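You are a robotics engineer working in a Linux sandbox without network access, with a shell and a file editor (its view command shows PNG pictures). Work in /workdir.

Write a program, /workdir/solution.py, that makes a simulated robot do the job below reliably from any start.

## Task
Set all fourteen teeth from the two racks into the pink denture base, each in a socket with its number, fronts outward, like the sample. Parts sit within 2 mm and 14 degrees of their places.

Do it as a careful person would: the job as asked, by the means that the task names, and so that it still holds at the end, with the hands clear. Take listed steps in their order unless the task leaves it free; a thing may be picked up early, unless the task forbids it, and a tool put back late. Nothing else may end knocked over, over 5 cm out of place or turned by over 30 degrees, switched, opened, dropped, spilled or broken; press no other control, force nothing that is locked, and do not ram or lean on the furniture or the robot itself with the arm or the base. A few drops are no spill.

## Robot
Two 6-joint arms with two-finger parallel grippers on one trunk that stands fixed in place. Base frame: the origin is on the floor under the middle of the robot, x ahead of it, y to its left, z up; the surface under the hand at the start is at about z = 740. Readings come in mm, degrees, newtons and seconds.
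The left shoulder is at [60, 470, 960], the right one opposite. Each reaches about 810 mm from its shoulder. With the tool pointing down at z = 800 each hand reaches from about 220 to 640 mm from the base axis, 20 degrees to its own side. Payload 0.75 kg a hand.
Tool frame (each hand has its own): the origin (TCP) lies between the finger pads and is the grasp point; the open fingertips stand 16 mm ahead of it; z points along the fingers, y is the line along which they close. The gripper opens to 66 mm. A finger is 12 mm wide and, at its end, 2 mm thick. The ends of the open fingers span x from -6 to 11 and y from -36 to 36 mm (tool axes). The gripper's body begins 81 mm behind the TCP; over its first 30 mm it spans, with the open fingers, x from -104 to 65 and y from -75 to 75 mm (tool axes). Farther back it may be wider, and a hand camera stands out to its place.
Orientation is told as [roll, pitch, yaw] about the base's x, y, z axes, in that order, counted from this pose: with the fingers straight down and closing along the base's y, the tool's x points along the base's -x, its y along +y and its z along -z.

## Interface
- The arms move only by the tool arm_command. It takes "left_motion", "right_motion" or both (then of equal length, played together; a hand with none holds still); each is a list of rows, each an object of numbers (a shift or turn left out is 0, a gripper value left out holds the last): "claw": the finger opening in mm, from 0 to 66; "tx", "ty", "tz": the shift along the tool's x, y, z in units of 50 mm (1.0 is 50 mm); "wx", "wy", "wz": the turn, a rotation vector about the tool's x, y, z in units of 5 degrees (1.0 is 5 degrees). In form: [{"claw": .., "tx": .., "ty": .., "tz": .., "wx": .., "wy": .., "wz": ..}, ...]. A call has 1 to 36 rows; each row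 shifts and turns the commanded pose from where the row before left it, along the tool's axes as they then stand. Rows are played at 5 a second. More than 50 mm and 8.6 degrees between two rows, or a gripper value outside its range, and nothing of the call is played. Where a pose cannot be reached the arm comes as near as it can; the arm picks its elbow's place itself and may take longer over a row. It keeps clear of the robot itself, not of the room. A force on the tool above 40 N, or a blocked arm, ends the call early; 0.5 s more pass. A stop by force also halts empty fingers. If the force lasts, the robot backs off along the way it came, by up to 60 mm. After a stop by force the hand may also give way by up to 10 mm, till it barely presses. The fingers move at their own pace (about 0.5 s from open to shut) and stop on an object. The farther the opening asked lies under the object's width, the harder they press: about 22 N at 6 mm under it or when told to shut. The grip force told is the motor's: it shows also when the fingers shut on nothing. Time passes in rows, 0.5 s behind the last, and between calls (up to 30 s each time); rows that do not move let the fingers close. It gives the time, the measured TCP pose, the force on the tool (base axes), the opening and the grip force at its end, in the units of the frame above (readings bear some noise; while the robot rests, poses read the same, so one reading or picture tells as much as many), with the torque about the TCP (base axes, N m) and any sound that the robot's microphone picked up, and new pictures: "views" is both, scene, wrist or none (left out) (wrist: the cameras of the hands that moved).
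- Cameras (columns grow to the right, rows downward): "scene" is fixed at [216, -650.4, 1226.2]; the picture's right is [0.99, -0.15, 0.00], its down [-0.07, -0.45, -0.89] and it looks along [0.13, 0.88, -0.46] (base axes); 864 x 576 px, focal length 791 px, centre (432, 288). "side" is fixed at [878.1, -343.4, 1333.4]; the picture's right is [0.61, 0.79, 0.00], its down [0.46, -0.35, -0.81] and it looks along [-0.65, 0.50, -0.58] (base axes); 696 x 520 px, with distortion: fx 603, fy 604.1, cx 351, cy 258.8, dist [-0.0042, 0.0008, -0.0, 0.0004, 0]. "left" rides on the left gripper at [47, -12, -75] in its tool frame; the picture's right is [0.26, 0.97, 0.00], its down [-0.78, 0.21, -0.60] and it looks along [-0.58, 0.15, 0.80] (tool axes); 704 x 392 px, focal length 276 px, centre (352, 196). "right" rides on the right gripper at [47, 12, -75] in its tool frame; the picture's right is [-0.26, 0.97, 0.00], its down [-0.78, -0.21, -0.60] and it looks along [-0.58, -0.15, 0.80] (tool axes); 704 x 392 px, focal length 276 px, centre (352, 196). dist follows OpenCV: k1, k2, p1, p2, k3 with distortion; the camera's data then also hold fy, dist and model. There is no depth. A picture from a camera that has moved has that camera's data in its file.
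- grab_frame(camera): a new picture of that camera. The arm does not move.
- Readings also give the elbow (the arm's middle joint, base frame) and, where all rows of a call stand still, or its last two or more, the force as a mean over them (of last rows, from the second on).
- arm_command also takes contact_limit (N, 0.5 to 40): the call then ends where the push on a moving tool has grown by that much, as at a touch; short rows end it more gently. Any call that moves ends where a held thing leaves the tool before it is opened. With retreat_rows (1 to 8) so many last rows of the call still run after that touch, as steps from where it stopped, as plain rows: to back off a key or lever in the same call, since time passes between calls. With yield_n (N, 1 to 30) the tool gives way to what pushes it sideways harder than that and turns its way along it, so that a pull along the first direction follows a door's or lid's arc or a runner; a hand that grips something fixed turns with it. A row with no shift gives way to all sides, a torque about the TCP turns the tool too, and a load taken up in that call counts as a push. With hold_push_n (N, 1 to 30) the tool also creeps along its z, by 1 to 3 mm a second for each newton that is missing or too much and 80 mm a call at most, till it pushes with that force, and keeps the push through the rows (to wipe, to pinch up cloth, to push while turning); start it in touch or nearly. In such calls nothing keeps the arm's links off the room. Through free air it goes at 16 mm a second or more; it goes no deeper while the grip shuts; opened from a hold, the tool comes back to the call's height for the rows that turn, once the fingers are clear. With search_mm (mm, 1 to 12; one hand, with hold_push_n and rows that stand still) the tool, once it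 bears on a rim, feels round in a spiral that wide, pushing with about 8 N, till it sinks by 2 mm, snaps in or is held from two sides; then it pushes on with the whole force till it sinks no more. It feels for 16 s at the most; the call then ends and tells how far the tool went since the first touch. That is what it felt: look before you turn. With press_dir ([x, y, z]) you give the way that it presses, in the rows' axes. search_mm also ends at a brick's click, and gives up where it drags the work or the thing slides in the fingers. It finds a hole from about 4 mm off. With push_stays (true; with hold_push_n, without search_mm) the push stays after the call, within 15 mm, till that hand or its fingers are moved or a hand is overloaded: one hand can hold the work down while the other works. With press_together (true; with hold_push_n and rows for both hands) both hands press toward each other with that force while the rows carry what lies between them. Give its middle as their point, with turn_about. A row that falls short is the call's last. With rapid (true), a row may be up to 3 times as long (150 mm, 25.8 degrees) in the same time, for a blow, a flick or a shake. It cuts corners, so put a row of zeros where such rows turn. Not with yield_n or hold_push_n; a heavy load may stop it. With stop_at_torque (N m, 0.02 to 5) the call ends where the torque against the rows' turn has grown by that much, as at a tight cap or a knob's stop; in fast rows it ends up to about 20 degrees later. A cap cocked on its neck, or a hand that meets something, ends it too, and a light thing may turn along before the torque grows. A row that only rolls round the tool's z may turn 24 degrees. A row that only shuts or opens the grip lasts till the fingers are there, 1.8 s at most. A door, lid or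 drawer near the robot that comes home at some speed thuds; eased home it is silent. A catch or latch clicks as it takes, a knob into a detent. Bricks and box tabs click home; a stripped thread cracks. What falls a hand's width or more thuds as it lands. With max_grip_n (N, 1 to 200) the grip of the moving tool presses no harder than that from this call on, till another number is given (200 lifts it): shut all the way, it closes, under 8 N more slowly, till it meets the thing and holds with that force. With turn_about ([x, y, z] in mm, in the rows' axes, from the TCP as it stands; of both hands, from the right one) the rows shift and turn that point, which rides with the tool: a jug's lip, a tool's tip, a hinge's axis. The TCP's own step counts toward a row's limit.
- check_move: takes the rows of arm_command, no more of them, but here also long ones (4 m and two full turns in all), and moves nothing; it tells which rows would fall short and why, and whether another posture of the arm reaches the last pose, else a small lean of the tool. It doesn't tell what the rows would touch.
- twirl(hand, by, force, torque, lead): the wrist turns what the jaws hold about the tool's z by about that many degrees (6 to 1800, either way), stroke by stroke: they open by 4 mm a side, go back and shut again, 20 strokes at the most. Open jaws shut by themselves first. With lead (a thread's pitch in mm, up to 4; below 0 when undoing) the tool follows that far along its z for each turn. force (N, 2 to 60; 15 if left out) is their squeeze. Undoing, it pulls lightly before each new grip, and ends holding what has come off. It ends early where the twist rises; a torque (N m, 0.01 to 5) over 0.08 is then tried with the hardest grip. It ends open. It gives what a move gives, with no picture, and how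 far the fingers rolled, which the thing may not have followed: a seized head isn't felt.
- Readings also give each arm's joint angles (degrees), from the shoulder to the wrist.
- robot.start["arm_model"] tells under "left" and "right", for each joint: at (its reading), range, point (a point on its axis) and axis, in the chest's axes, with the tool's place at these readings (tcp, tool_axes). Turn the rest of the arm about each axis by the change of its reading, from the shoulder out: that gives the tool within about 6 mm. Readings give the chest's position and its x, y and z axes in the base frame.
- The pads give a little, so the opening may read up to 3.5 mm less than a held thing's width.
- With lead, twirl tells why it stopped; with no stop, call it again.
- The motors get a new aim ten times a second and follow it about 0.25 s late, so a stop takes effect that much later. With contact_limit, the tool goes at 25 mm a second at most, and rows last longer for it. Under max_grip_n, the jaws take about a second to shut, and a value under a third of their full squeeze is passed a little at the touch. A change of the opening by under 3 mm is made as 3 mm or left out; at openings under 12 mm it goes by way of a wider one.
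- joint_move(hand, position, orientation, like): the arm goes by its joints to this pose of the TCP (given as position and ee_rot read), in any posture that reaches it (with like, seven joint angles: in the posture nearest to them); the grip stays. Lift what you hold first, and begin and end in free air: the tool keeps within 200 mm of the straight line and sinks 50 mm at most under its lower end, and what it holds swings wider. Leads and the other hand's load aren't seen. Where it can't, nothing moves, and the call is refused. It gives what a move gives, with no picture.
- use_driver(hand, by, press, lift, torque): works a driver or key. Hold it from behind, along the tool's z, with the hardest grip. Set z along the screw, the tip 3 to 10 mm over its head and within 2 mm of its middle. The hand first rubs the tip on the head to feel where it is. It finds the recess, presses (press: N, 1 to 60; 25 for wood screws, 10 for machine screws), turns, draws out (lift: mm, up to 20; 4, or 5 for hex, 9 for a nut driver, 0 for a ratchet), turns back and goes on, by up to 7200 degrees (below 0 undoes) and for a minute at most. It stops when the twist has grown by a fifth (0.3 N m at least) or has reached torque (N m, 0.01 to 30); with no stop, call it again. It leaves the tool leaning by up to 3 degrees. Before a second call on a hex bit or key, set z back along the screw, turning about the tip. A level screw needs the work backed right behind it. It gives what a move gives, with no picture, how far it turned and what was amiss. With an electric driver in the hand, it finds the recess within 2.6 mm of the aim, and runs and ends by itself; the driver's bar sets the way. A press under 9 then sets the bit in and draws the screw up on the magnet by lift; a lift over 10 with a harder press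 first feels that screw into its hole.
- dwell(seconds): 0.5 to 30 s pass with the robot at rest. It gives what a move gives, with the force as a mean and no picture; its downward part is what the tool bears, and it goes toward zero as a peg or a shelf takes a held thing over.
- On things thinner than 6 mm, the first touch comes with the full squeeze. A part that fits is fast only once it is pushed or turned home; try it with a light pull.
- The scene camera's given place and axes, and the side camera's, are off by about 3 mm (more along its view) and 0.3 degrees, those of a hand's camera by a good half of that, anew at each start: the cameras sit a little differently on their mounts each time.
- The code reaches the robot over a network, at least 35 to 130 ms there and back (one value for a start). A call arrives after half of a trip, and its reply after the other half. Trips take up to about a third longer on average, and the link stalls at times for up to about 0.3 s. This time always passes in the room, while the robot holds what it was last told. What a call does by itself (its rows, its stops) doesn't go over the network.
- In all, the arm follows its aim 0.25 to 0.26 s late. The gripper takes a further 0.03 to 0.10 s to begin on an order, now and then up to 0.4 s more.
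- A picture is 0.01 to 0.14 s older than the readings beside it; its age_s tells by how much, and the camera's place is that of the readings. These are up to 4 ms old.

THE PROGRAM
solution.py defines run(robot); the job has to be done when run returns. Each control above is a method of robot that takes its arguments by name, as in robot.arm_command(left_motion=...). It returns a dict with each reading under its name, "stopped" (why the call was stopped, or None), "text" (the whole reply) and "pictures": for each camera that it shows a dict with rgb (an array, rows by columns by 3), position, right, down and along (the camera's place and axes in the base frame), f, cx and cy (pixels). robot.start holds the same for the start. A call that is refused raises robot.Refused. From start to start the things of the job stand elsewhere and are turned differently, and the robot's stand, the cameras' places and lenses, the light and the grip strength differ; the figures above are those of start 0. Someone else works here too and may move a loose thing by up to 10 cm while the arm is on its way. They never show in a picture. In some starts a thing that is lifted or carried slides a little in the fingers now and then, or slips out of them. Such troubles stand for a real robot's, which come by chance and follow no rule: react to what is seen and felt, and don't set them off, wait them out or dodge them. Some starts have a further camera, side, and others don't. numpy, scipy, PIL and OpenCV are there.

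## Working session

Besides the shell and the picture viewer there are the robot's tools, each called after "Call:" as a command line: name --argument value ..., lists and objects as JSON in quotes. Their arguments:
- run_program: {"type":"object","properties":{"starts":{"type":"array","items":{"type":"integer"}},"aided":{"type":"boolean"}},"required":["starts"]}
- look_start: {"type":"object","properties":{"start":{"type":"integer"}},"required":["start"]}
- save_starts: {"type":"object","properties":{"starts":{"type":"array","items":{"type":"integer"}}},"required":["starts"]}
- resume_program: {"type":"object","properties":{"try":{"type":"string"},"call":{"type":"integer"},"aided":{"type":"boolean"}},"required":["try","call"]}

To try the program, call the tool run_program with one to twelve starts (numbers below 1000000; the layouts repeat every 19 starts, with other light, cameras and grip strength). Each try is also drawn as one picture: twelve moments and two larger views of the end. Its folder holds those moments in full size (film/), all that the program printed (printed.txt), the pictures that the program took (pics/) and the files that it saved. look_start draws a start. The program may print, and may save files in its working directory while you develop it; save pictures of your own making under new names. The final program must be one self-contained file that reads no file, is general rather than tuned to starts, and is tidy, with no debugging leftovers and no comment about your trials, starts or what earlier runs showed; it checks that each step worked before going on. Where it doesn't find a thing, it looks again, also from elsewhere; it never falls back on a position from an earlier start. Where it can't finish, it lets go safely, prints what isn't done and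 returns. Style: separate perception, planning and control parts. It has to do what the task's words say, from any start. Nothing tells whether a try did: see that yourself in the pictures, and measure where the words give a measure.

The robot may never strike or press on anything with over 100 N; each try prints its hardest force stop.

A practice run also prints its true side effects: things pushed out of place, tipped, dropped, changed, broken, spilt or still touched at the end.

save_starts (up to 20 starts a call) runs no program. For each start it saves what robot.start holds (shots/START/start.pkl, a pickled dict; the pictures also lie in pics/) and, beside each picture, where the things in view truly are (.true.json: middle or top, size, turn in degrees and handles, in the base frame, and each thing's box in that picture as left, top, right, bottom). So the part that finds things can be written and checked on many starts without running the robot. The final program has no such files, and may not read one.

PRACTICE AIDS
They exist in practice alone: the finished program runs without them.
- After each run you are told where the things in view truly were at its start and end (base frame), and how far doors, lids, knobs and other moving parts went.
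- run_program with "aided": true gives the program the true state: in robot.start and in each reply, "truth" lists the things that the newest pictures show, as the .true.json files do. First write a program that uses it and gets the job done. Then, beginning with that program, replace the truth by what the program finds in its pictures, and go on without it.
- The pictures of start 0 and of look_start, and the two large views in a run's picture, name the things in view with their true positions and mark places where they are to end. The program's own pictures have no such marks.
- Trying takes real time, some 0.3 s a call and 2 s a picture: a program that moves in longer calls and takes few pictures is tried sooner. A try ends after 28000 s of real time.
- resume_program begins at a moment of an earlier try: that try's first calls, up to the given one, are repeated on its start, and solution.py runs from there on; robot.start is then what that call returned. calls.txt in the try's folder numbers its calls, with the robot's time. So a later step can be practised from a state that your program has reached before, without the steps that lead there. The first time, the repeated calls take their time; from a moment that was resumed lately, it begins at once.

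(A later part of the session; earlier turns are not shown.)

```bash
cd /workdir; cat src/p_job.py
```

```text
# ======================================================================================
# Control: looking for the teeth and checking the base
# ======================================================================================

class Scout:
    """Uses the arms' cameras to keep what is known about the bench up to date."""

    def __init__(self, robot):
        self.arms = [Arm(robot, hand) for hand in ('left', 'right')]
        self.arm = self.arms[0]     # the arm at work; the other is parked
        self.bench = None
        self.decoys = []            # ivory spots that proved not to be teeth
        self.clue = None            # the place where a tooth has just gone missing
        self.searches = 0           # since a tooth was last picked up
        self.base_lost = False

    def use(self, arm):
        if arm is not self.arm:
            self.arm.park()
        self.arm = arm

    def use_nearest(self, place):
        """Take the arm nearest to a place, unless the one at work holds a tooth or is nearly as near."""
        if not self.arm.shut:
            self.use(min(self.arms, key=lambda arm: gap(arm.chain.shoulder, place) - 25 * (arm is self.arm)))

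    # ---- The loose teeth

    def close_views(self, place, least):
        """Look at a place from one side after another, yielding the ivory spot there and the views that show it."""
        sightings, known = [], 1
        for joints in islice(viewpoints(self.arm, place, Ground(self.bench), 40), 9):
            view = self.arm.look_from(joints, 40)
            sightings.append((view, ivory_spots(view)))
            if len(sightings) >= 3 + 2 * len(spots_near(sightings, place, 14)):
                return
            spot, views = locate_spot(sightings, place)
            if len(views) > known and (len(views) >= least or len(sightings) >= least + 2):
                known = len(views)
                yield spot, views

    def examine(self, place, least=3, handicap=1.15):
        """Look closely at a place; a tooth recognised there joins the loose ones and is returned with its views."""
        bench, tooth, views = self.bench, None, []
        self.use_nearest(place)
        self.decoys.append(place)
        for spot, views in self.close_views(place, least):
            match, unexplained = recognise(views, spot, bench.handicaps(handicap), bench.surroundings(spot))
            tooth = match if unexplained < 0.4 else None
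            note('examined', match.shape.kind, match.middle, 'yaw %.0f tilt %.0f' % (yaw_of(match.frame), tilt_of(match.frame)), len(views), 'u %.2f lead %.2f' % (unexplained, match.lead), 'dz %.1f' % (spot[2] - SPOT_Z), true_of(match.middle))  #DEV
            if unexplained > 0.5 or (unexplained < 0.3 and match.lead > 1.25) or len(views) >= 6:
                break
        keep('examine', views=views, place=place, tooth=tooth)  #DEV
        if not views: note('nothing at', place)  #DEV
        for view in views:
            view.forget()
        if tooth:
            self.decoys.pop()
            bench.add(tooth)
        return tooth, views

    def examine_spots(self, sightings, least):
        """Examine the promising ivory spots of some views till no tooth is missing; the teeth found, with their views."""
        bench, found = self.bench, []
        places = bench.promising_spots(sightings, least)
        while places := [place for place in places if bench.missing_kinds() and all(
                gap(place, other) > 11 for other in self.decoys + [tooth.middle for tooth in bench.loose])]:
            distances = [gap(place, self.arm.tool[:3, 3]) for place in places[:len(bench.missing_kinds())]]
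            found.append(self.examine(places.pop(int(np.argmin(distances)))))
        return [(tooth, views) for tooth, views in found if tooth]

    def review(self):
        """Where more teeth of a kind are known than there can be, look at them all again; the least sure gives way."""
        bench = self.bench
        for kind in bench.surplus_kinds():
            for tooth in bench.on_table(kind):
                bench.loose.remove(tooth)
                self.examine(tooth.middle, 5, 1.0)
        for kind in bench.surplus_kinds():
            for tooth in sorted(bench.on_table(kind), key=lambda tooth: (not tooth.lies, tooth.lead))[:1]:
                bench.loose.remove(tooth)
                self.examine(tooth.middle, 5, 1.5)

    def take_stock(self):
        """Calibrate, map the table and recognise the teeth, which then serve to calibrate more finely."""
        for arm in self.arms:
            arm.jump(arm.parked)
        evidence, sightings = look_round(self.arms)
        bench = self.bench = Bench(evidence.base, *map_table([view for view, _ in sightings]))
        bench.places = [bench.base[:3, 3], *evidence.marks[bench.bareness()[map_cells(evidence.marks)] > 8]]
        note('base', evidence.base[:3, 3], yaw_of(evidence.base), len(bench.places))  #DEV
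        found = [(tooth, views) for tooth, views in self.examine_spots(sightings, 0.1) if tilt_of(tooth.frame) < 10]
        for tooth, views in found:
            evidence.add_mark(tooth.middle, (TABLE_Z + tooth.shape.height / 2, 0.1), views,
                              [view.project(tooth.middle) + offset for view, offset in zip(views, tooth.offsets)])
        evidence.calibrate()
        bench.base = evidence.base
        for (tooth, _), mark in zip(found[::-1], evidence.marks[::-1]):
            tooth.expected = shift(*mark - tooth.middle) @ tooth.expected
        self.clue = bench.base[:3, 3]
        note('base', evidence.base[:3, 3], yaw_of(evidence.base), 'missing', bench.missing_kinds())  #DEV
        keep('bench', racks=bench.racks, things=bench.things, base=evidence.base)  #DEV

    def search(self):
        """Look for the teeth that are not accounted for: near the last clue, on the gum, all over the table,
        and last on the base's plate, where they are hardest to tell."""
        bench, clue, self.clue, of_base = self.bench, self.clue, None, []
        note('search', clue, bench.missing_kinds())  #DEV
        self.decoys = self.decoys * (self.searches == 0)
        self.searches += 1
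        twist, least = (0, 100, -100)[self.searches % 3], 0.5 - 0.4 * self.searches
        if clue is not None:
            self.use_nearest(clue)
            self.examine_spots([(view, ivory_spots(view)) for view in look_over(self.arm, clue)], least)
        if bench.missing_kinds():
            of_base = list(islice(self.base_views(), 5))
            keep('ofbase', views=of_base, bases=[view.tool @ view.calibration.mount @ inverse(view.camera) for view in of_base], filled=[socket.name for socket in bench.filled])  #DEV
            self.sort_out(of_base)
        for arm in sorted(self.arms, key=lambda arm: arm is not self.arm):
            if bench.missing_kinds():
                self.use(arm)
                self.examine_spots([(view, ivory_spots(view)) for view in survey(arm, twist)], least)
        if bench.missing_kinds():
            self.recognise_on_base(of_base, find_strays(of_base, bench.filled, on_plate=True))
        self.review()

    def confirm(self, tooth):
        """Correct a loose tooth's pose by how the hand now sees it."""
        view, bench = self.arm.view(), self.bench
        match, unexplained = look_again(view, tooth, bench.surroundings(tooth.middle))
        note('confirm', 'u %.2f' % unexplained, match.change)  #DEV
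        keep('confirm', views=[view], tooth=match)  #DEV
        if unexplained > (0.6 if bench.on_base(tooth.middle) else 0.38):
            bench.loose.remove(tooth)
            raise Trouble(f'the {tooth.shape.kind} is no longer where it was')
        tooth.expected, tooth.change = match.frame, np.zeros(6)

    # ---- The base

    def sight(self, view, others=(), focus=(0, 0)):
        """The base's pose in a view that should show it."""
        base = track_base(view, self.bench.base, self.bench.filled, others, focus)
        if base is None:
            self.base_lost = True
            raise Trouble('the base is no longer where it was')
        self.bench.base = levelled(base)
        return base

    def refind_base(self):
        """Look for the base round its last place, then all over the table."""
        bench, place = self.bench, self.bench.base[:3, 3]
        self.use_nearest(place)
        for look in (partial(look_over, place=place), survey):
            base = base_among(look(self.arm), place, bench.filled)
            if base is not None:
                bench.base, self.base_lost = levelled(base), False
                note('base again', bench.base[:3, 3], yaw_of(bench.base))  #DEV
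                return
        raise Trouble('the base was not found again')

    def base_views(self):
        """Views of the base, in its own frame, from one side after another."""
        self.use_nearest(self.bench.base[:3, 3])
        for joints in viewpoints(self.arm, self.bench.base[:3, 3], Ground(self.bench), WIDE_OPEN, 125, 0.36):
            view = self.arm.look_from(joints)
            yield view.from_frame(self.sight(view))

    def in_order(self, views):
        """Whether some views, in the base's frame, show the last tooth right down, all others there, and none astray."""
        filled, last = self.bench.filled, self.bench.unchecked
        note('seats', len(views), last.name, seat_votes(views, last, filled), [(s.name, '%.2f' % crown_share(views, s, filled)) for s in filled if crown_share(views, s, filled) < 0.7])  #DEV
        return not (any(crown_share(views, socket, filled) < 0.45 for socket in filled) or find_strays(views, filled)
                    or (last in filled and seat_votes(views, last, filled) < 1.5))

    def inspect(self):
        """Look at the base till all on it is seen to be in order, or else sort out what is not."""
        bench, views = self.bench, []
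        for view in islice(self.base_views(), 5):
            views.append(view)
            if len(views) >= (4 if bench.complete else 2) and self.in_order(views):
                break
        else:
            self.sort_out(views)
            self.clue = bench.base[:3, 3]
        keep('inspect', views=views, bases=[view.tool @ view.calibration.mount @ inverse(view.camera) for view in views], filled=[socket.name for socket in bench.filled])  #DEV
        note('inspected', true_of(carry(bench.base @ bench.filled[-1].seat, (0, 0, 8))) if bench.filled else '')  #DEV
        bench.unchecked = None

    def sort_out(self, views):
        """Find out from some views, in the base's frame, which teeth on it are not seated and how they lie."""
        bench = self.bench
        bench.loose = [tooth for tooth in bench.loose if not bench.on_base(tooth.middle)]
        bench.filled = [socket for socket in bench.filled if not crown_share(views, socket, bench.filled) < 0.45]
        strays = find_strays(views, bench.filled)
        for socket in list(bench.filled):
            doubtful = socket is bench.unchecked and seat_votes(views, socket, bench.filled) < 0
            if doubtful or any(gap(place, socket.frame[:3, 3]) < 6 for place in strays):
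                if tooth := unseated_tooth(views, socket, bench.filled):
                    note('UNSEATED', socket.name)  #DEV
                    bench.filled.remove(socket)
                    if tooth.lies:
                        self.recognise_on_base(views, [tooth.middle])
                    else:
                        bench.add(replace(tooth, expected=bench.base @ tooth.expected))
        self.recognise_on_base(views, find_strays(views, bench.filled))

    def recognise_on_base(self, views, places):
        """Note the missing teeth that some views show at any of some places, all in the base's frame."""
        bench, views = self.bench, [view.from_frame(inverse(self.bench.base)) for view in views]
        for place in carry(bench.base, np.reshape(places, (-1, 3))):
            if bench.missing_kinds() and all(length(place - tooth.middle) > 8 for tooth in bench.loose):
                tooth, unexplained = recognise(views, place, bench.handicaps(1.5), bench.surroundings(place))
                note('STRAY', tooth.shape.kind, tooth.middle, 'yaw %.0f tilt %.0f' % (yaw_of(tooth.frame), tilt_of(tooth.frame)), 'u %.2f lead %.2f' % (unexplained, tooth.lead), true_of(tooth.middle))  #DEV
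                if unexplained < 0.45:
                    bench.add(tooth)


# ======================================================================================
# Control: the job
# ======================================================================================

class Job(Scout):
    """Sets the teeth one by one, checking each step and recovering from what goes wrong."""

    MOST_STEPS = 200
    MOST_SEARCHES = 4       # since a tooth was last picked up
    MOST_TROUBLES = 8       # in a row

    def __init__(self, robot):
        super().__init__(robot)
        self.planner = None
        self.carrying = None        # the move of the tooth in the hand, with its hold as measured

    # ---- Taking a tooth

    def surround(self, tooth, hold):
        """Bring the open fingers down round a tooth: beside a lying one, till they touch what it lies on."""
        arm, goal = self.arm, carry(tooth.frame @ hold.tool, GRIP_POINT)
        above = 5 * tooth.lies * arm.slope(GRIP_POINT)
        arm.glide(shift(*above) @ tooth.frame @ hold.tool, 5)
        if tooth.lies:
            beside = arm.settle(GRIP_POINT, goal + above, 0.6, 1.5, arm.slope(GRIP_POINT))
            arm.sink(GRIP_POINT, goal[2] - 0.5, 3)
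        else:
            beside = arm.settle(GRIP_POINT, goal, 0.6, 0.7)
        note('settled', carry(arm.tool, GRIP_POINT) - goal)  #DEV
        if beside > 1.6 or abs(carry(arm.tool, GRIP_POINT) - goal)[2] > (3.6 if tooth.lies else 1.6):
            raise Trouble(f'the fingers could not be brought round the {tooth.shape.kind}')

    def close_on(self, tooth, hold):
        """Shut the fingers.  Unless the tooth stands on the table it could spring out of them, so they pinch it gently
        first, and only a boxy back tooth is then squeezed in full."""
        arm, steady = self.arm, not (tooth.lies or self.bench.on_base(tooth.middle))
        if not steady:
            arm.grip(hold.width - PINCH)
            note('pinched', arm.opening, '%.1f' % arm.claw, arm.reply[f'{arm.hand}_grasp_force'])  #DEV
        if steady or (tooth.shape.period == 180 and arm.holding and arm.opening < hold.width + 1.5):
            arm.grip(0)

    def take(self, move):
        """Pick a loose tooth up."""
        arm, tooth, hold = move.arm, move.tooth, move.hold
        note('-----', tooth.shape.kind, tooth.middle, 'for', move.socket.name, arm.hand, 'lean %.0f skew %.0f' % (hold.lean, hold.skew), 'rolling' * bool(hold.rolling), 'w %.1f' % hold.width)  #DEV
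        self.use(arm)
        if arm.rows > 250:
            arm.park()
        self.bench.failures.append(tooth.frame @ hold.tool)
        arm.travel(arm.calibration.solve(shift(0, 0, 45) @ tooth.frame @ hold.tool), opening=hold.approach)
        arm.glide(shift(0, 0, 16) @ tooth.frame @ hold.tool, 12, look=True)
        self.confirm(tooth)
        self.surround(tooth, hold)
        self.confirm(tooth)
        tool = inverse(tooth.frame) @ arm.tool
        self.bench.loose.remove(tooth)
        self.close_on(tooth, hold)
        hold = gripped(tooth.shape, tool, arm.opening)
        note('gripped', arm.opening, '%.1f %.1f' % (hold.width - PAD_GIVE, move.hold.width - PAD_GIVE))  #DEV
        if not arm.holding or abs(arm.opening + PAD_GIVE - hold.width) > 2.2:
            raise Trouble(f'the fingers did not close properly on the {tooth.shape.kind}')
        self.carrying = replace(move, hold=hold)
        self.bench.failures.pop()
        self.searches = 0
        arm.rise(30, look=True)
        self.measure(arm.view(), 4 if tooth.lies else 1.5)

    def measure(self, view, doubt=1.5):
        """Update the hold of the tooth in the hand, whose tilt is in doubt by some degrees."""
        hold = self.carrying.hold
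        if not self.arm.holding:
            raise Trouble(f'the {hold.shape.kind} has left the fingers')
        match, unexplained = find_in_hand(view, hold.shape, inverse(hold.tool), doubt)
        note('in hand', 'u %.2f' % unexplained, match.change, 'tip', match.frame[:3, 3] - match.expected[:3, 3], 'w', view.opening, 'tilt %.0f' % tilt_of(view.tool @ match.frame), true_of(carry(view.tool @ match.frame, (0, 0, hold.shape.height / 2)), True))  #DEV
        keep('hand', views=[view], tooth=match)  #DEV
        if unexplained < 0.4:
            self.carrying.hold = Hold(hold.shape, inverse(match.frame), view.opening + PAD_GIVE)

    # ---- Putting it down

    def lay_down(self, frame):
        """Lower the tooth in the hand till it touches the table, and let go; where it then is."""
        arm, hold = self.arm, self.carrying.hold
        note('put down', frame[:3, 3], 'yaw %.0f tilt %.0f' % (yaw_of(frame), tilt_of(frame)))  #DEV
        surface = carry(frame, hold.shape.surface)
        foot = carry(inverse(frame @ hold.tool), surface[surface[:, 2].argmin()])
        arm.travel(arm.calibration.solve(shift(0, 0, 45) @ frame @ hold.tool))
        arm.glide(shift(0, 0, 5) @ frame @ hold.tool, 12)
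        arm.sink(foot, surface[:, 2].min() - 0.5, press=1, further=2.5)
        arm.rest()
        place = carry(arm.tool @ inverse(hold.tool), (0, 0, 10))
        note('down', carry(arm.tool, foot), 'tilt %.1f' % tilt_of(arm.tool @ inverse(hold.tool)))  #DEV
        self.carrying = None
        arm.release(10)
        arm.rise(40)
        return place

    def put_down(self, frame):
        """Put the tooth in the hand on the table, and see how it has come to rest."""
        place = self.lay_down(frame)
        tooth, _ = self.examine(place)
        self.clue = None if tooth else place

    # ---- Setting it in

    def line_up(self, mouth):
        """Measure tooth and base, and bring the one over a mouth of the other; the base's pose, or None."""
        arm, bench, socket = self.arm, self.bench, self.carrying.socket
        joints = base_lookout(arm, arm.calibration.solve(bench.base @ mouth @ self.carrying.hold.tool)[5], bench)
        if joints is None:
            return None
        view = arm.look_from(joints)
        self.measure(view, 5 if self.carrying.misses else 1.5)
        base, hold = self.sight(view), self.carrying.hold
        note('free', '%.2f' % crown_share([view.from_frame(base)], socket, bench.filled))  #DEV
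        if crown_share([view.from_frame(base)], socket, bench.filled) > 0.6:
            bench.unchecked = socket
            return None
        if strain([arm], shift(0, 0, 15) @ base @ mouth @ hold.tool)[0] == np.inf:
            return None
        arm.travel(arm.calibration.solve(shift(0, 0, 24) @ base @ mouth @ hold.tool))
        arm.glide(shift(0, 0, 14) @ base @ mouth @ hold.tool, look=True)
        view = arm.view()
        base = self.sight(view, [(hold.shape, inverse(base) @ arm.tool @ inverse(hold.tool))], socket.frame[:3, 3])
        keep('hover', views=[view], base=base, held=inverse(hold.tool), socket=socket.name)  #DEV
        return base

    def enter(self, base, mouth):
        """Lower the tooth in the hand into a mouth; whether it went in."""
        arm, move = self.arm, self.carrying
        tip, centre = inverse(move.hold.tool)[:3, 3], (base @ mouth)[:3, 3]
        shut, parted = room_to_sink(move.hold, mouth, self.bench.filled)
        aim = centre + next_aim(move.misses, centre - (arm.tool @ arm.calibration.mount)[:3, 3])
        arm.settle(tip, aim + 14 * UP, 0.9, 3)
        above = aim + 4.5 * arm.slope(tip) - 0.4 * (arm.slope(tip) - UP)
        arm.glide(shift(*above - centre) @ base @ mouth @ move.hold.tool, 4)
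        arm.settle(tip, above, 0.35, 2.3, arm.slope(tip))
        start = carry(arm.tool, tip)
        arm.sink(tip, aim[2] - np.clip(shut + 0.5, 3, 6))
        height = carry(arm.tool, tip)[2]
        note('sunk', start - centre, '->', carry(arm.tool, tip) - centre, 'room %.1f %.1f' % (shut, parted), arm.opening, 'aim', aim - centre)  #DEV
        if aim[2] - height < np.clip(shut - 1, 2.2, 3.4):
            move.misses.append(start + (height + GIVE_WAY - start[2]) * arm.slope(tip) - GIVE_WAY * UP - centre)
            arm.rise(25)
            return False
        arm.settle(tip, np.r_[aim[:2], max(height, aim[2] - max(parted - 0.5, 2.8))], 1.3, 1.0, tries=3)
        note('letting go', carry(arm.tool, tip) - centre)  #DEV
        keep('deep', views=[arm.view()], base=base, held=inverse(move.hold.tool), socket=move.socket.name)  #DEV
        return True

    def set_in(self, mouth):
        """Try to set the tooth in the hand into a mouth of its socket."""
        move = self.carrying
        base = self.line_up(mouth)
        move.patience -= 1
        if base is not None:
            self.bench.unchecked = move.socket
            if self.enter(base, mouth):
                self.carrying = None
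                self.bench.filled.append(move.socket)
                self.arm.release(RELEASE)
                self.arm.rise(26, 7)

    def deliver(self):
        """Bring the tooth in the hand to its socket, or else to a place where it can be taken better."""
        mouth, rest = self.planner.destination(self.carrying)
        if mouth is None:
            self.put_down(rest)
        else:
            self.set_in(mouth)

    # ---- The whole

    def withdraw(self):
        """Bring the arms back into free air.  Fingers that are not known to carry a tooth open first."""
        arm = self.arm
        self.clue = carry(arm.tool, FINGERTIP)
        if not arm.holding:
            self.carrying = None
        with suppress(Trouble, arm.robot.Refused):
            arm.rest(None if self.carrying else arm.opening + 8 if arm.shut else arm.claw)
        for arm in self.arms:
            with suppress(Trouble, arm.robot.Refused):
                if carry(arm.tool, FINGERTIP)[2] < TRAVEL_Z + 20:
                    arm.rise(40)
            with suppress(Trouble, arm.robot.Refused):
                arm.park()

    def step(self):
        """Do the next thing; False when there is nothing more to do."""
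        bench = self.bench
        if self.planner is None:
            self.take_stock()
            self.planner = Planner(self.arms, self.bench)
            self.review()
        elif self.base_lost:
            self.refind_base()
        elif self.carrying:
            self.deliver()
        elif bench.unchecked:
            self.inspect()
        elif bench.complete:
            return False
        elif self.clue is not None and bench.missing_kinds():
            self.search()
        elif bench.loose and (move := self.planner.next_move()):
            self.clue = None
            self.take(move)
        elif self.searches < self.MOST_SEARCHES:
            bench.loose = []
            self.search()
        else:
            return False
        return True

    def work(self):
        troubles = 0
        for _ in range(self.MOST_STEPS):
            try:
                if troubles >= self.MOST_TROUBLES or not self.step():
                    break
                troubles = 0
            except (Trouble, self.arm.robot.Refused) as trouble:
                note('TROUBLE', trouble)  #DEV
                print(f'Recovering: {trouble}.')
                troubles += 1
                self.withdraw()

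    def finish(self):
        """Leave the hands empty and clear, and tell what is not done."""
        if self.carrying:
            with suppress(Trouble, self.arm.robot.Refused):
                self.lay_down(self.carrying.tooth.frame)
        self.withdraw()
        done = [socket for socket in self.bench.filled if socket is not self.bench.unchecked] if self.bench else []
        rest = ', '.join(socket.name for socket in SOCKETS if socket not in done)
        print(f'Not done: no tooth is seen to be set in socket {rest}.' if rest else 'All fourteen teeth are set.')


def run(robot):
    job = Job(robot)
    job.work()
    job.finish()
```

```bash
cd /workdir; cat src/k_plan.py
```

```text
# ======================================================================================
# Planning: where the gripper has room
# ======================================================================================

CLUTTER_HEIGHT = 85.0       # other things near the work are no higher than this
LOOKING_Z = TABLE_Z + 65    # the gripper looks at things from no lower than this
DECK = (195.0, 845.0)       # the robot's own deck: how far it reaches in x, and its height
RELEASE = 4.0               # by how much the fingers open to let go of a tooth in a socket
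GIVE_WAY = 0.7              # by how much deeper than it is an arm reads when it bears on something


class Arch:
    """The heights of the base and of its teeth, in its own frame."""

    CELL, HALF = 0.5, 110

    def __init__(self):
        points = (np.indices((2 * self.HALF + 1, 2 * self.HALF + 1)).transpose(1, 2, 0) - self.HALF) * self.CELL
        gum = np.zeros(points.shape[:2], np.uint8)
        cv2.polylines(gum, [np.transpose(self.cells(GUM_LINE)[::-1]).astype(np.int32)], False, 1, round(GUM_WIDTH / self.CELL))
        self.bare = np.where(gum, 0, np.where(length(points) < BASE_RADIUS + 2, -PALATE_DEPTH, -np.inf))
        crowns = np.full((len(SOCKETS), *gum.shape), -99, np.float32)
        for crown, (shape, seat) in zip(crowns, seated_teeth(SOCKETS)):
            surface = carry(seat, shape.surface)
            np.maximum.at(crown, self.cells(surface), surface[:, 2])
            crown[:] = grown(crown, 1)
        self.crowns, self.owners = np.maximum(crowns.max(0), self.bare), crowns.argmax(0)

    def cells(self, points):
        cells = np.clip(points[..., :2] / self.CELL + self.HALF + 0.5, 0, 2 * self.HALF)
        return tuple(np.moveaxis(cells.astype(int), -1, 0))

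    def heights(self, points, filled):
        cells, there = self.cells(points), np.array([socket in filled for socket in SOCKETS])
        return np.where(there[self.owners[cells]], self.crowns[cells], self.bare[cells])


ARCH = Arch()


class Bench:
    """What is known about the table and the work on it."""

    def __init__(self, base, racks, things):
        self.base = base
        self.filled = []        # the sockets that hold their teeth
        self.unchecked = None   # the socket last worked at, till the base has been looked at
        self.loose = []         # matches of the teeth that stand or lie about
        self.places = []        # where teeth have stood, so that the table is level there
        self.failures = []      # tool poses in which a tooth could not be taken
        self.racks, self.things = racks, things

    @property
    def complete(self):
        return len(self.filled) == len(SOCKETS)

    def on_table(self, kind):
        return [tooth for tooth in self.loose if tooth.shape.kind == kind and not self.on_base(tooth.middle)]

    def on_base(self, place):
        return gap(place, self.base[:3, 3]) < BASE_RADIUS + 5 and place[2] > RIM_Z - 25

    def missing_kinds(self):
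        """One entry for each empty socket that no loose tooth is known for."""
        return list((self.wanted() - Counter(tooth.shape.kind for tooth in self.loose)).elements())

    def surplus_kinds(self):
        return list(Counter(tooth.shape.kind for tooth in self.loose) - self.wanted())

    def wanted(self):
        return Counter(socket.kind for socket in SOCKETS if socket not in self.filled)

    def handicaps(self, factor=1.15):
        """For recognising a tooth: a factor against each kind of which none is missing."""
        return {kind: 1.0 if kind in self.missing_kinds() else factor for kind in SHAPES}

    def add(self, tooth):
        """Note a tooth that was found: as seated if it is right down in an empty socket, else as loose."""
        for socket in SOCKETS:
            if socket not in self.filled and socket.holds(inverse(self.base) @ tooth.frame):
                self.filled.append(socket)
                return
        self.loose = [other for other in self.loose if length(other.middle - tooth.middle) > 4] + [tooth]
        if tilt_of(tooth.frame) < 10 and not self.on_base(tooth.middle):
            self.places.append(tooth.frame[:3, 3])

    def surroundings(self, place):
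        """The base and the known teeth near a place, but for one right there."""
        teeth = [(tooth.shape, tooth.frame) for tooth in self.loose if 5 < length(tooth.middle - place) < 40]
        if gap(place, self.base[:3, 3]) > 2 * BASE_RADIUS:
            return Surroundings(teeth)
        return Surroundings(teeth + crowns_in(self.filled, self.base), self.base)

    def promising_spots(self, sightings, least):
        """The places of the ivory spots in some views that may be teeth, the likeliest first."""
        marks, votes, chances, _ = gather_spots(sightings, 8)
        merits = (votes / (chances + 1.5) - 0.6 * (grown(self.racks, 2) > 0)[map_cells(marks)] - 0.3 * self.things[map_cells(marks)]
                  - np.maximum(gap(marks, np.median(self.places, axis=0)) - 300, 0) / 400)
        return [marks[index] for index in np.argsort(-merits) if merits[index] > least and votes[index] > 0.2 * chances[index]]

    def bareness(self):
        """For each of MAP_POINTS, how far the table is bare round it."""
        taken = self.racks | (opened(self.things, 5) > 0) | (gap(MAP_POINTS, self.base[:3, 3]) < BASE_RADIUS + 10)
        for other in self.loose:
            taken[map_cells(other.middle)] = True
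        return ndimage.distance_transform_edt(~taken) * MAP_CELL

    def free_places(self):
        """Places among the teeth where one can be put down, and what speaks against each."""
        among = np.zeros(self.racks.shape, np.uint8)
        cv2.fillConvexPoly(among, cv2.convexHull(np.transpose(map_cells(np.array(self.places))[::-1]).astype(np.int32)), 1)
        room, places = self.bareness() * among, []
        while len(places) < 14 and room.max() > 18:
            places.append((MAP_POINTS[np.unravel_index(room.argmax(), room.shape)], room.max()))
            room[gap(MAP_POINTS, places[-1][0]) < 50] = 0
        return np.reshape([place for place, _ in places], (-1, 3)), np.array([max(40 - free, 0) / 8 for _, free in places])


class Ground:
    """Maps of how high things stand round a tooth: as far as is known, and as is to be feared.

    Each map has a second, widened form for the sparse points of the gripper's body.
    """

    def __init__(self, bench, tooth=None):
        self.bench = bench
        known = np.where(MAP_POINTS[..., 0] < DECK[0], DECK[1], np.where(bench.racks, RACK_Z, TABLE_Z)).astype(np.float32)
        for other in bench.loose:
            if other is not tooth:
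                surface = carry(other.frame, other.shape.surface)
                np.maximum.at(known, map_cells(surface), surface[:, 2])
        away = np.ones(known.shape, np.uint8)
        away[map_cells(np.array(bench.places + [other.middle for other in bench.loose] + [MAP_CORNER]))] = 0
        away = cv2.distanceTransform(away, cv2.DIST_L2, 3) * MAP_CELL
        feared = TABLE_Z + bench.things * (np.clip(1.5 * (away - 18), 0, CLUTTER_HEIGHT) + 1.5 * np.maximum(away - 125, 0))
        base = RIM_Z + ARCH.heights(carry(inverse(bench.base), MAP_POINTS), bench.filled)
        self.known = grown(known, 1), grown(np.maximum(known, base).astype(np.float32), 6) + 4
        self.feared = feared, grown(np.maximum(feared, TABLE_Z + 15).astype(np.float32), 6) + 4

    def clearances(self, tools, openings):
        """How far the gripper stays above what is known, and above what is feared."""
        fingers, body = carry(tools, finger_points(openings)), carry(tools, BODY_POINTS)
        cells = map_cells(fingers), map_cells(body)
        known, feared = ([heights[own] for heights, own in zip(maps, cells)] for maps in (self.known, self.feared))
        near = gap(fingers, self.bench.base[:3, 3]) < BASE_RADIUS + 3
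        arch = RIM_Z + ARCH.heights(carry(inverse(self.bench.base), fingers[near]), self.bench.filled)
        known[0][near] = np.maximum(known[0][near], arch)
        return [np.minimum((fingers[..., 2] - low).min(-1), (body[..., 2] - high).min(-1)) for low, high in (known, feared)]


def strain(arms, tools):
    """For each arm, how awkward some tool poses are; infinite where they cannot be taken up."""
    costs = []
    for arm in arms:
        joints = arm.calibration.solve(tools, rough=True)
        cost = (np.maximum(42 - joints[..., 2], 0) ** 2 + np.maximum(30 - joints[..., 4], 0) ** 2) / 100
        costs.append(np.where(arm.chain.allows(joints), cost, np.inf))
    return np.array(costs)


def viewpoints(arm, target, ground, opening, nearest=110, above=0.5):
    """Joint angles for close looks at a place, each from as new a side as possible.

    above is how far, in focal lengths, the place is to appear above the picture's middle.
    """
    mount, distances = arm.calibration.mount, np.arange(nearest, 230.0, 6)
    leans, yaws = (grid.ravel() for grid in np.meshgrid((8, 30, 42), np.arange(0, 360, 20)))
    turns = (turn('z', yaws + heading(target - arm.chain.shoulder)) @ turn('y', 180 - leans))[:, :3, :3]
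    rays = turns @ mount[:3, :3] @ unit(np.array([0, -above, 1]))
    tools = pose(turns[:, None], (target - turns @ mount[:3, 3])[:, None] - distances[:, None] * rays[:, None])
    known, feared = ground.clearances(tools, opening)
    fits = (known > 8) & (feared > 0) & (carry(tools, np.vstack([BODY_POINTS, FINGERTIP]))[..., 2].min(-1) > LOOKING_Z)
    tools = tools[np.arange(len(tools)), fits.argmax(1)]
    usable = fits.any(1) & (strain([arm], tools)[0] < np.inf)
    merits = np.where(usable, -distances[fits.argmax(1)] - 2 * np.abs(leans - 30) / 3, -np.inf)
    joints, novelty = arm.calibration.solve(tools), np.full(len(rays), 0.8)
    for _ in range(usable.sum()):
        best = np.argmax(merits + 200 * novelty - 0.15 * np.abs(joints - arm.joints).max(1))
        merits[best], novelty = -np.inf, np.minimum(novelty, length(rays - rays[best]))
        yield joints[best]


def face(arm, target, distance, lean, side_lean, spin, beside=0):
    """Joint angles that put a target into the finger-free half of the hand's view; or None.

    The hand leans further outward than asked where it could not reach otherwise.
    """
    azimuth = heading(target - arm.chain.shoulder)
    for lean in range(lean, 41, 3):
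        tool = (shift(*target) @ turn('z', azimuth) @ turn('x', side_lean) @ turn('y', 180 - lean)
                @ turn('z', spin) @ shift(-8, beside, -distance - FINGERTIP[2]))
        joints = arm.calibration.solve(tool)
        if arm.chain.allows(joints):
            return joints
    return None


def base_lookout(arm, spin, bench):
    """Joint angles that show the base, and a held tooth against bare table beside it."""
    bareness, options = bench.bareness(), []
    for extra in (0, -40, 40, -80, 80):
        for beside in (-60, 60):
            joints = face(arm, bench.base[:3, 3], 42, 0, 0, wrap(spin + extra), beside)
            if joints is not None:
                tool = arm.calibration.tool(joints)
                eye = (tool @ arm.calibration.mount)[:3, 3]
                ray = carry(tool, FINGERTIP) - eye
                backdrop = bareness[map_cells(eye + ray * (TABLE_Z - eye[2]) / ray[2])]
                options.append((min(backdrop, 30) - abs(extra) / 8 - tilt_of(tool @ FINGERS_DOWN) / 3, joints))
    return max(options, key=lambda option: option[0], default=(0, None))[1]


# ======================================================================================
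# Planning: how to hold a tooth and where to take it
# ======================================================================================

# How far up a standing tooth the fingers take it: on its front and back, and on its sides.
GRIP_HEIGHTS = {'central incisor': (10.2, 13.6), 'lateral incisor': (10.2, 13.4), 'canine': (10.5, 12.5),
                'premolar': (11.9, 12.3), 'molar': (11.9, 12.3)}
LEANS = (-42, -34, -26, -18, -9, 0, 8, 15, 22, 28, 34, 39, 44)


@dataclass(eq=False)
class Hold:
    """A way to hold a tooth, or a stack of such ways."""
    shape: Shape
    tool: np.ndarray        # the tool's pose in the tooth's frame
    width: np.ndarray

    def __getitem__(self, index):
        return Hold(self.shape, self.tool[index], np.asarray(self.width)[index])

    def __add__(self, other):
        return Hold(self.shape, np.concatenate([self.tool, other.tool]), np.r_[self.width, other.width])

    @property
    def approach(self):
        """The opening with which the fingers come down round the tooth."""
        return np.maximum(self.width + 8, 13.0)

    @property
    def lean(self):
        """Of the tool from the tooth's axis; positive where the camera looks at the tooth's side."""
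        return np.degrees(np.arctan2(-self.tool[..., 2, 0], -self.tool[..., 2, 2]))

    @property
    def skew(self):
        """By how much the fingers close aslant of the tooth's faces."""
        return np.abs((heading(self.tool[..., :2, 1]) + 45) % 90 - 45)

    @property
    def blind(self):
        """Whether the camera looks along the tooth, so that the crown hides the root."""
        return np.abs(self.lean + 25) < 21

    @property
    def rolling(self):
        """Whether the fingers are on the slopes of a front tooth."""
        return (self.shape.period == 360) & (np.abs(self.tool[..., 1, 1]) > 0.5)

    @property
    def cost(self):
        return (np.abs(self.lean - 8) / 12 + self.skew / 5 + 3.0 * self.blind + 2.0 * self.rolling
                + 4.0 * (self.blind & self.rolling))


def centred(shape, tools):
    """Holds with some tool poses shifted so that the tooth is midway between the fingers."""
    points = carry(inverse(tools), shape.surface[::3])
    across = np.where(points[..., 2] < FINGERTIP[2], points[..., 1], np.nan)
    low, high = np.nanmin(across, -1), np.nanmax(across, -1)
    return Hold(shape, tools @ pose(position=np.outer(low + high, (0, 0.5, 0))), high - low)


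def standing_holds(shape):
    return centred(shape, np.array([
        standing(0, 0, GRIP_HEIGHTS[shape.kind][60 < yaw % 180 < 120], yaw) @ turn('y', 180 - lean) @ shift(*-GRIP_POINT)
        for yaw in range(0, 360, 15) for lean in LEANS]))


STANDING_HOLDS = {kind: standing_holds(shape) for kind, shape in SHAPES.items()}


def holds_of(tooth):
    """The ways to take a tooth.  A lying one is pinched across its thickest part, right down at what it lies on;
    fingers that would miss that part if they stayed a little high are no way."""
    if not tooth.lies:
        return STANDING_HOLDS[tooth.shape.kind]
    on_its_side = tooth.shape.period == 360 and abs(tooth.frame[2, 0]) > 0.6
    crown, floor = carry(tooth.frame, (0, 0, 10.3 if on_its_side else 12.5)), carry(tooth.frame, tooth.shape.surface)[:, 2].min()
    corner = standing(*crown[:2], max(floor, TABLE_Z) + 0.3, heading(-tooth.frame[:3, 2]))
    tools = [corner @ shift(0, 0, 6 * abs(np.sin(np.radians(cant)))) @ turn('x', cant) @ turn('y', 180 - slope)
             @ shift(np.clip(-slope / 4, -4.9, 4.9), 0, 0) @ turn('z', spin) @ shift(*-FINGERTIP)
             for cant in (0, -12, 12, -22, 22) for slope in (-42, -35, -25, -12, 0, 12, 22, 30, 36, 42) for spin in (0, 180)]
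    holds, high = (centred(tooth.shape, inverse(tooth.frame) @ shift(0, 0, lift) @ np.array(tools)) for lift in (0, 1.5))
    missed = np.ptp(carry(inverse(holds.tool), tooth.shape.surface[::3])[..., 1], axis=-1) - high.width
    return holds[missed <= missed.min() + 0.15]


def tipped(tooth, tilt, clearance):
    """A pose over the origin of a lying tooth that is tipped further the way it lies, to some tilt."""
    frame = turn('y', tilt - tilt_of(tooth.frame)) @ turn('z', -heading(tooth.frame[:3, 2])) @ shift(*-tooth.middle) @ tooth.frame
    return shift(0, 0, clearance - carry(frame, tooth.shape.surface)[:, 2].min()) @ frame


def gripped(shape, tool, opening):
    """The hold that the fingers have shut on; their opening shows if a back tooth is a quarter turn further round."""
    turns = np.array((0, 90) if shape.period == 180 else (0,))
    holds = centred(shape, turn('z', turns) @ tool)
    return holds[np.argmin(np.abs(opening + PAD_GIVE - holds.width) + 0.4 * (turns > 0))]


def room_to_sink(hold, mouth, filled):
    """How deep a root can enter a socket's mouth before the fingers touch: while they hold it, and as they let go."""
    outlines = (carry(mouth @ hold.tool, finger_points(hold.width - PAD_GIVE + play)) for play in (0, RELEASE + 1.5))
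    return np.minimum.accumulate([(points[..., 2] - ARCH.heights(points, filled)).min(-1) for points in outlines])


def mouths_of(socket):
    """The poses of a tooth about to enter a socket: two where it looks the same both ways round."""
    return socket.frame @ turn('z', np.arange(0, 360, SHAPES[socket.kind].period))


def next_aim(misses, sight):
    """Where to try a socket's mouth next, from where the root has landed on its rim so far.

    The camera misjudges distances along its line of sight; the height of those landings tells by how much.
    """
    depth = 0.7 * (np.mean([np.clip(miss[2], -2.4, 2) for miss in misses]) + GIVE_WAY) * sight / sight[2] if misses else np.zeros(3)
    grid = np.mgrid[-3:3.1:0.25, -3:3.1:0.25, 0:1].reshape(3, -1).T
    belief = np.exp(-(length(grid) / 1.3) ** 2)
    for miss in misses:
        belief *= 1 - 0.9 * np.exp(-(gap(depth + grid, miss) / 0.9) ** 4)
    return depth + grid[(np.exp(-(length(grid[:, None] - grid) / 0.8) ** 2) @ belief).argmax()]


@dataclass(eq=False)
class Move:
    """An arm takes a tooth with a hold, to bring it to a socket in the end."""
    tooth: Match
    socket: Socket
    arm: object
    hold: Hold
    patience: int       # how often it may be brought there before it is put down to be looked at again
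    misses: list = field(default_factory=list)      # where its root has landed on the rim, from the mouth


class Planner:
    """Chooses the cheapest ways for the teeth.  Costs are arrays over the arms, the holds and the poses."""

    DETOUR = 9.0        # the cost of putting a tooth down to take it anew
    HEADSTAND = 200.0   # the tilt from which a tooth on its cutting edge falls onto its front

    def __init__(self, arms, bench):
        self.arms, self.bench = arms, bench

    def table_costs(self, holds, frames, ground):
        """Of taking a tooth, or of putting it down, in some poses; the fingers had better be level."""
        tools = frames @ holds.tool[:, None]
        costs = strain(self.arms, tools) + strain(self.arms, shift(0, 0, 45) @ tools) / 2
        crowding, possible = np.zeros(costs.shape[1:]), np.argwhere(costs.min(0) < np.inf)
        for part in np.array_split(possible, len(possible) // 1000 + 1):
            known, feared = ground.clearances(tools[tuple(part.T)], holds.approach[part[:, 0]])
            crowding[tuple(part.T)] = np.where(known < -4, np.inf, 5 * np.maximum(-known, 0) + np.maximum(-feared, 0) / 4)
        for failure in self.bench.failures:
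            crowding += 6 * ((length(tools[..., :3, 3] - failure[:3, 3]) < 10)
                             & ((tools[..., :3, :3] * failure[:3, :3]).sum((-1, -2)) > 2.9))
        return costs + crowding + 45 * np.abs(tools[..., 2, 1])

    def reach_costs(self, holds, socket, ground):
        """Of bringing a tooth to each of a socket's mouths."""
        tools = self.bench.base @ mouths_of(socket) @ holds.tool[:, None]
        body = carry(tools, BODY_POINTS)
        known, feared = ((body[..., 2] - 6 - maps[1][map_cells(body)]).min(-1) for maps in (ground.known, ground.feared))
        return (2 * strain(self.arms, tools) + strain(self.arms, shift(0, 0, 20) @ tools) / 2 + holds.cost[:, None]
                + np.where(known < -6, np.inf, np.maximum(-feared, 0) / 4))

    @staticmethod
    def sinking_costs(holds, socket, filled):
        """Of the want of room at each of a socket's mouths."""
        shut, parted = np.stack([room_to_sink(holds, mouth, filled) for mouth in mouths_of(socket)], -1)
        return np.where((shut < 2.5) | (parted < 1.5), np.inf, 2 * np.maximum(5 - shut, 0) ** 2 + 2 * np.maximum(4.5 - parted, 0) ** 2)

    def socket_costs(self, holds, socket, ground):
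        return self.reach_costs(holds, socket, ground) + self.sinking_costs(holds, socket, self.bench.filled)

    def rests(self, tooth, first, socket, ground):
        """Poses to put a tooth down in, and the cost of all the way through each for some first holds.

        An incisor that lies with its root up cannot be stood up at once, but it can be let fall over onto its front.
        """
        places, doubts = self.bench.free_places()
        later, attitudes = STANDING_HOLDS[tooth.shape.kind], [np.eye(4)]
        later = later[later.skew < 1]
        if tooth.lies:
            attitudes += [tipped(tooth, tilt_of(tooth.frame), 0), tipped(tooth, self.HEADSTAND, 2)][:1 + (tilt_of(tooth.frame) > 95)]
            later = later + holds_of(tooth)
        turns = turn('z', np.arange(0, 360, 15))[:, None] @ np.array(attitudes)
        frames = pose(position=places)[:, None, None] @ turns
        holds = first + later
        table = self.table_costs(holds, frames.reshape(-1, 4, 4), ground)
        onward = direct = self.socket_costs(holds, socket, ground).min(-1)
        for _ in range(3):
            after = (table + onward[..., None])[:, len(first.width):].min((0, 1)).reshape(frames.shape[:3])
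            after[..., 2:] = 2 * self.DETOUR
            beside = np.minimum(np.maximum(np.roll(after, 1, 1), np.roll(after, -1, 1)), after + 10)
            costs = table + self.DETOUR + (0.7 * after + 0.3 * beside + doubts[:, None, None]).ravel()
            costs += holds.cost[:, None] / 2
            onward = np.minimum(direct, costs.min(-1, initial=np.inf))
        return frames.reshape(-1, 4, 4), costs[:, :len(first.width)]

    def share_out(self):
        """Give each loose tooth a socket: for each socket its tooth, the holds and their costs."""
        bench, options = self.bench, {}
        empty = [socket for socket in SOCKETS if socket not in bench.filled]
        table = np.full((len(bench.loose), len(empty)), 1e6)
        for row, tooth in enumerate(bench.loose):
            ground, holds = Ground(bench, tooth), holds_of(tooth)
            taking = self.table_costs(holds, tooth.frame[None], ground)
            anew = STANDING_HOLDS[tooth.shape.kind]
            anew = anew[anew.skew < 1]
            taking = np.concatenate([taking, np.full((len(self.arms), len(anew.width), 1), min(taking.min(), 50) + self.DETOUR)], 1)
            holds, taking = (holds + anew)[taking.min((0, 2)) < np.inf], taking[:, taking.min((0, 2)) < np.inf]
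            for column, socket in enumerate(empty):
                if socket.kind == tooth.shape.kind:
                    options[row, column] = tooth, holds, (taking + self.reach_costs(holds, socket, ground)).min(0)
                    table[row, column] = min((options[row, column][2] + self.sinking_costs(holds, socket, bench.filled)).min(), 100)
        return {empty[pair[1]]: options[pair] for pair in zip(*linear_sum_assignment(table)) if pair in options}

    def agenda(self):
        """Teeth and their sockets: first those that had better precede their neighbours, then the hard ones."""
        shares = self.share_out()
        costs = np.zeros((len(SOCKETS), 2, 2))      # by whether the neighbours before and after are set earlier
        for socket, (_, holds, reaching) in shares.items():
            index = SOCKETS.index(socket)
            for before, after in np.ndindex(2, 2):
                filled = self.bench.filled + SOCKETS[max(index - before, 0):index] + SOCKETS[index + 1:index + 1 + after]
                costs[index, before, after] = min((reaching + self.sinking_costs(holds, socket, filled)).min(), 100)
        orders = np.indices([2] * (len(SOCKETS) + 1)).reshape(len(SOCKETS) + 1, -1).T
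        before, after = orders[:, :-1], 1 - orders[:, 1:]
        totals = costs[np.arange(len(SOCKETS)), before, after].sum(1)
        regrets = np.where(before + after == 0, totals[:, None], np.inf).min(0) - costs[:, 0, 0] / 30
        return [(shares[socket][0], socket) for socket in sorted(shares, key=lambda socket: regrets[SOCKETS.index(socket)])]

    def next_move(self):
        """How to take the next tooth; None if no loose tooth can be brought to a socket."""
        for tooth, socket in sorted(self.agenda(), key=lambda pair: not self.bench.on_base(pair[0].middle)):
            holds, ground = holds_of(tooth), Ground(self.bench, tooth)
            taking = self.table_costs(holds, tooth.frame[None], ground)[..., 0]
            costs = taking + self.socket_costs(holds, socket, ground).min(-1)
            if costs.min() > (taking + holds.cost / 2).min() + self.DETOUR:
                easy = np.unique(np.argsort(taking + holds.cost / 2)[:, :20])
                detours = self.rests(tooth, holds[easy], socket, ground)[1].min(-1, initial=np.inf)
                costs[:, easy] = np.minimum(costs[:, easy], taking[:, easy] + detours)
            if costs.min() < np.inf:
                arm, hold = np.unravel_index(costs.argmin(), costs.shape)
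                patience = 0 if self.bench.on_base(tooth.middle) else 2 if tooth.lies else 4
                return Move(tooth, socket, self.arms[arm], holds[hold], patience)
        return None

    def destination(self, move):
        """For a tooth in the hand: a mouth of its socket and None, or None and a pose on the table."""
        arm, ground = self.arms.index(move.arm), Ground(self.bench, move.tooth)
        direct = self.socket_costs(move.hold[None], move.socket, ground)[arm, 0] + (0 if move.patience > 0 else np.inf)
        if direct.min() > self.DETOUR:
            frames, costs = self.rests(move.tooth, move.hold[None], move.socket, ground)
            if costs[arm, 0].min(initial=np.inf) + 2 < direct.min():
                return None, frames[costs[arm, 0].argmin()]
        return (mouths_of(move.socket)[direct.argmin()], None) if direct.min() < np.inf else (None, move.tooth.frame)
```

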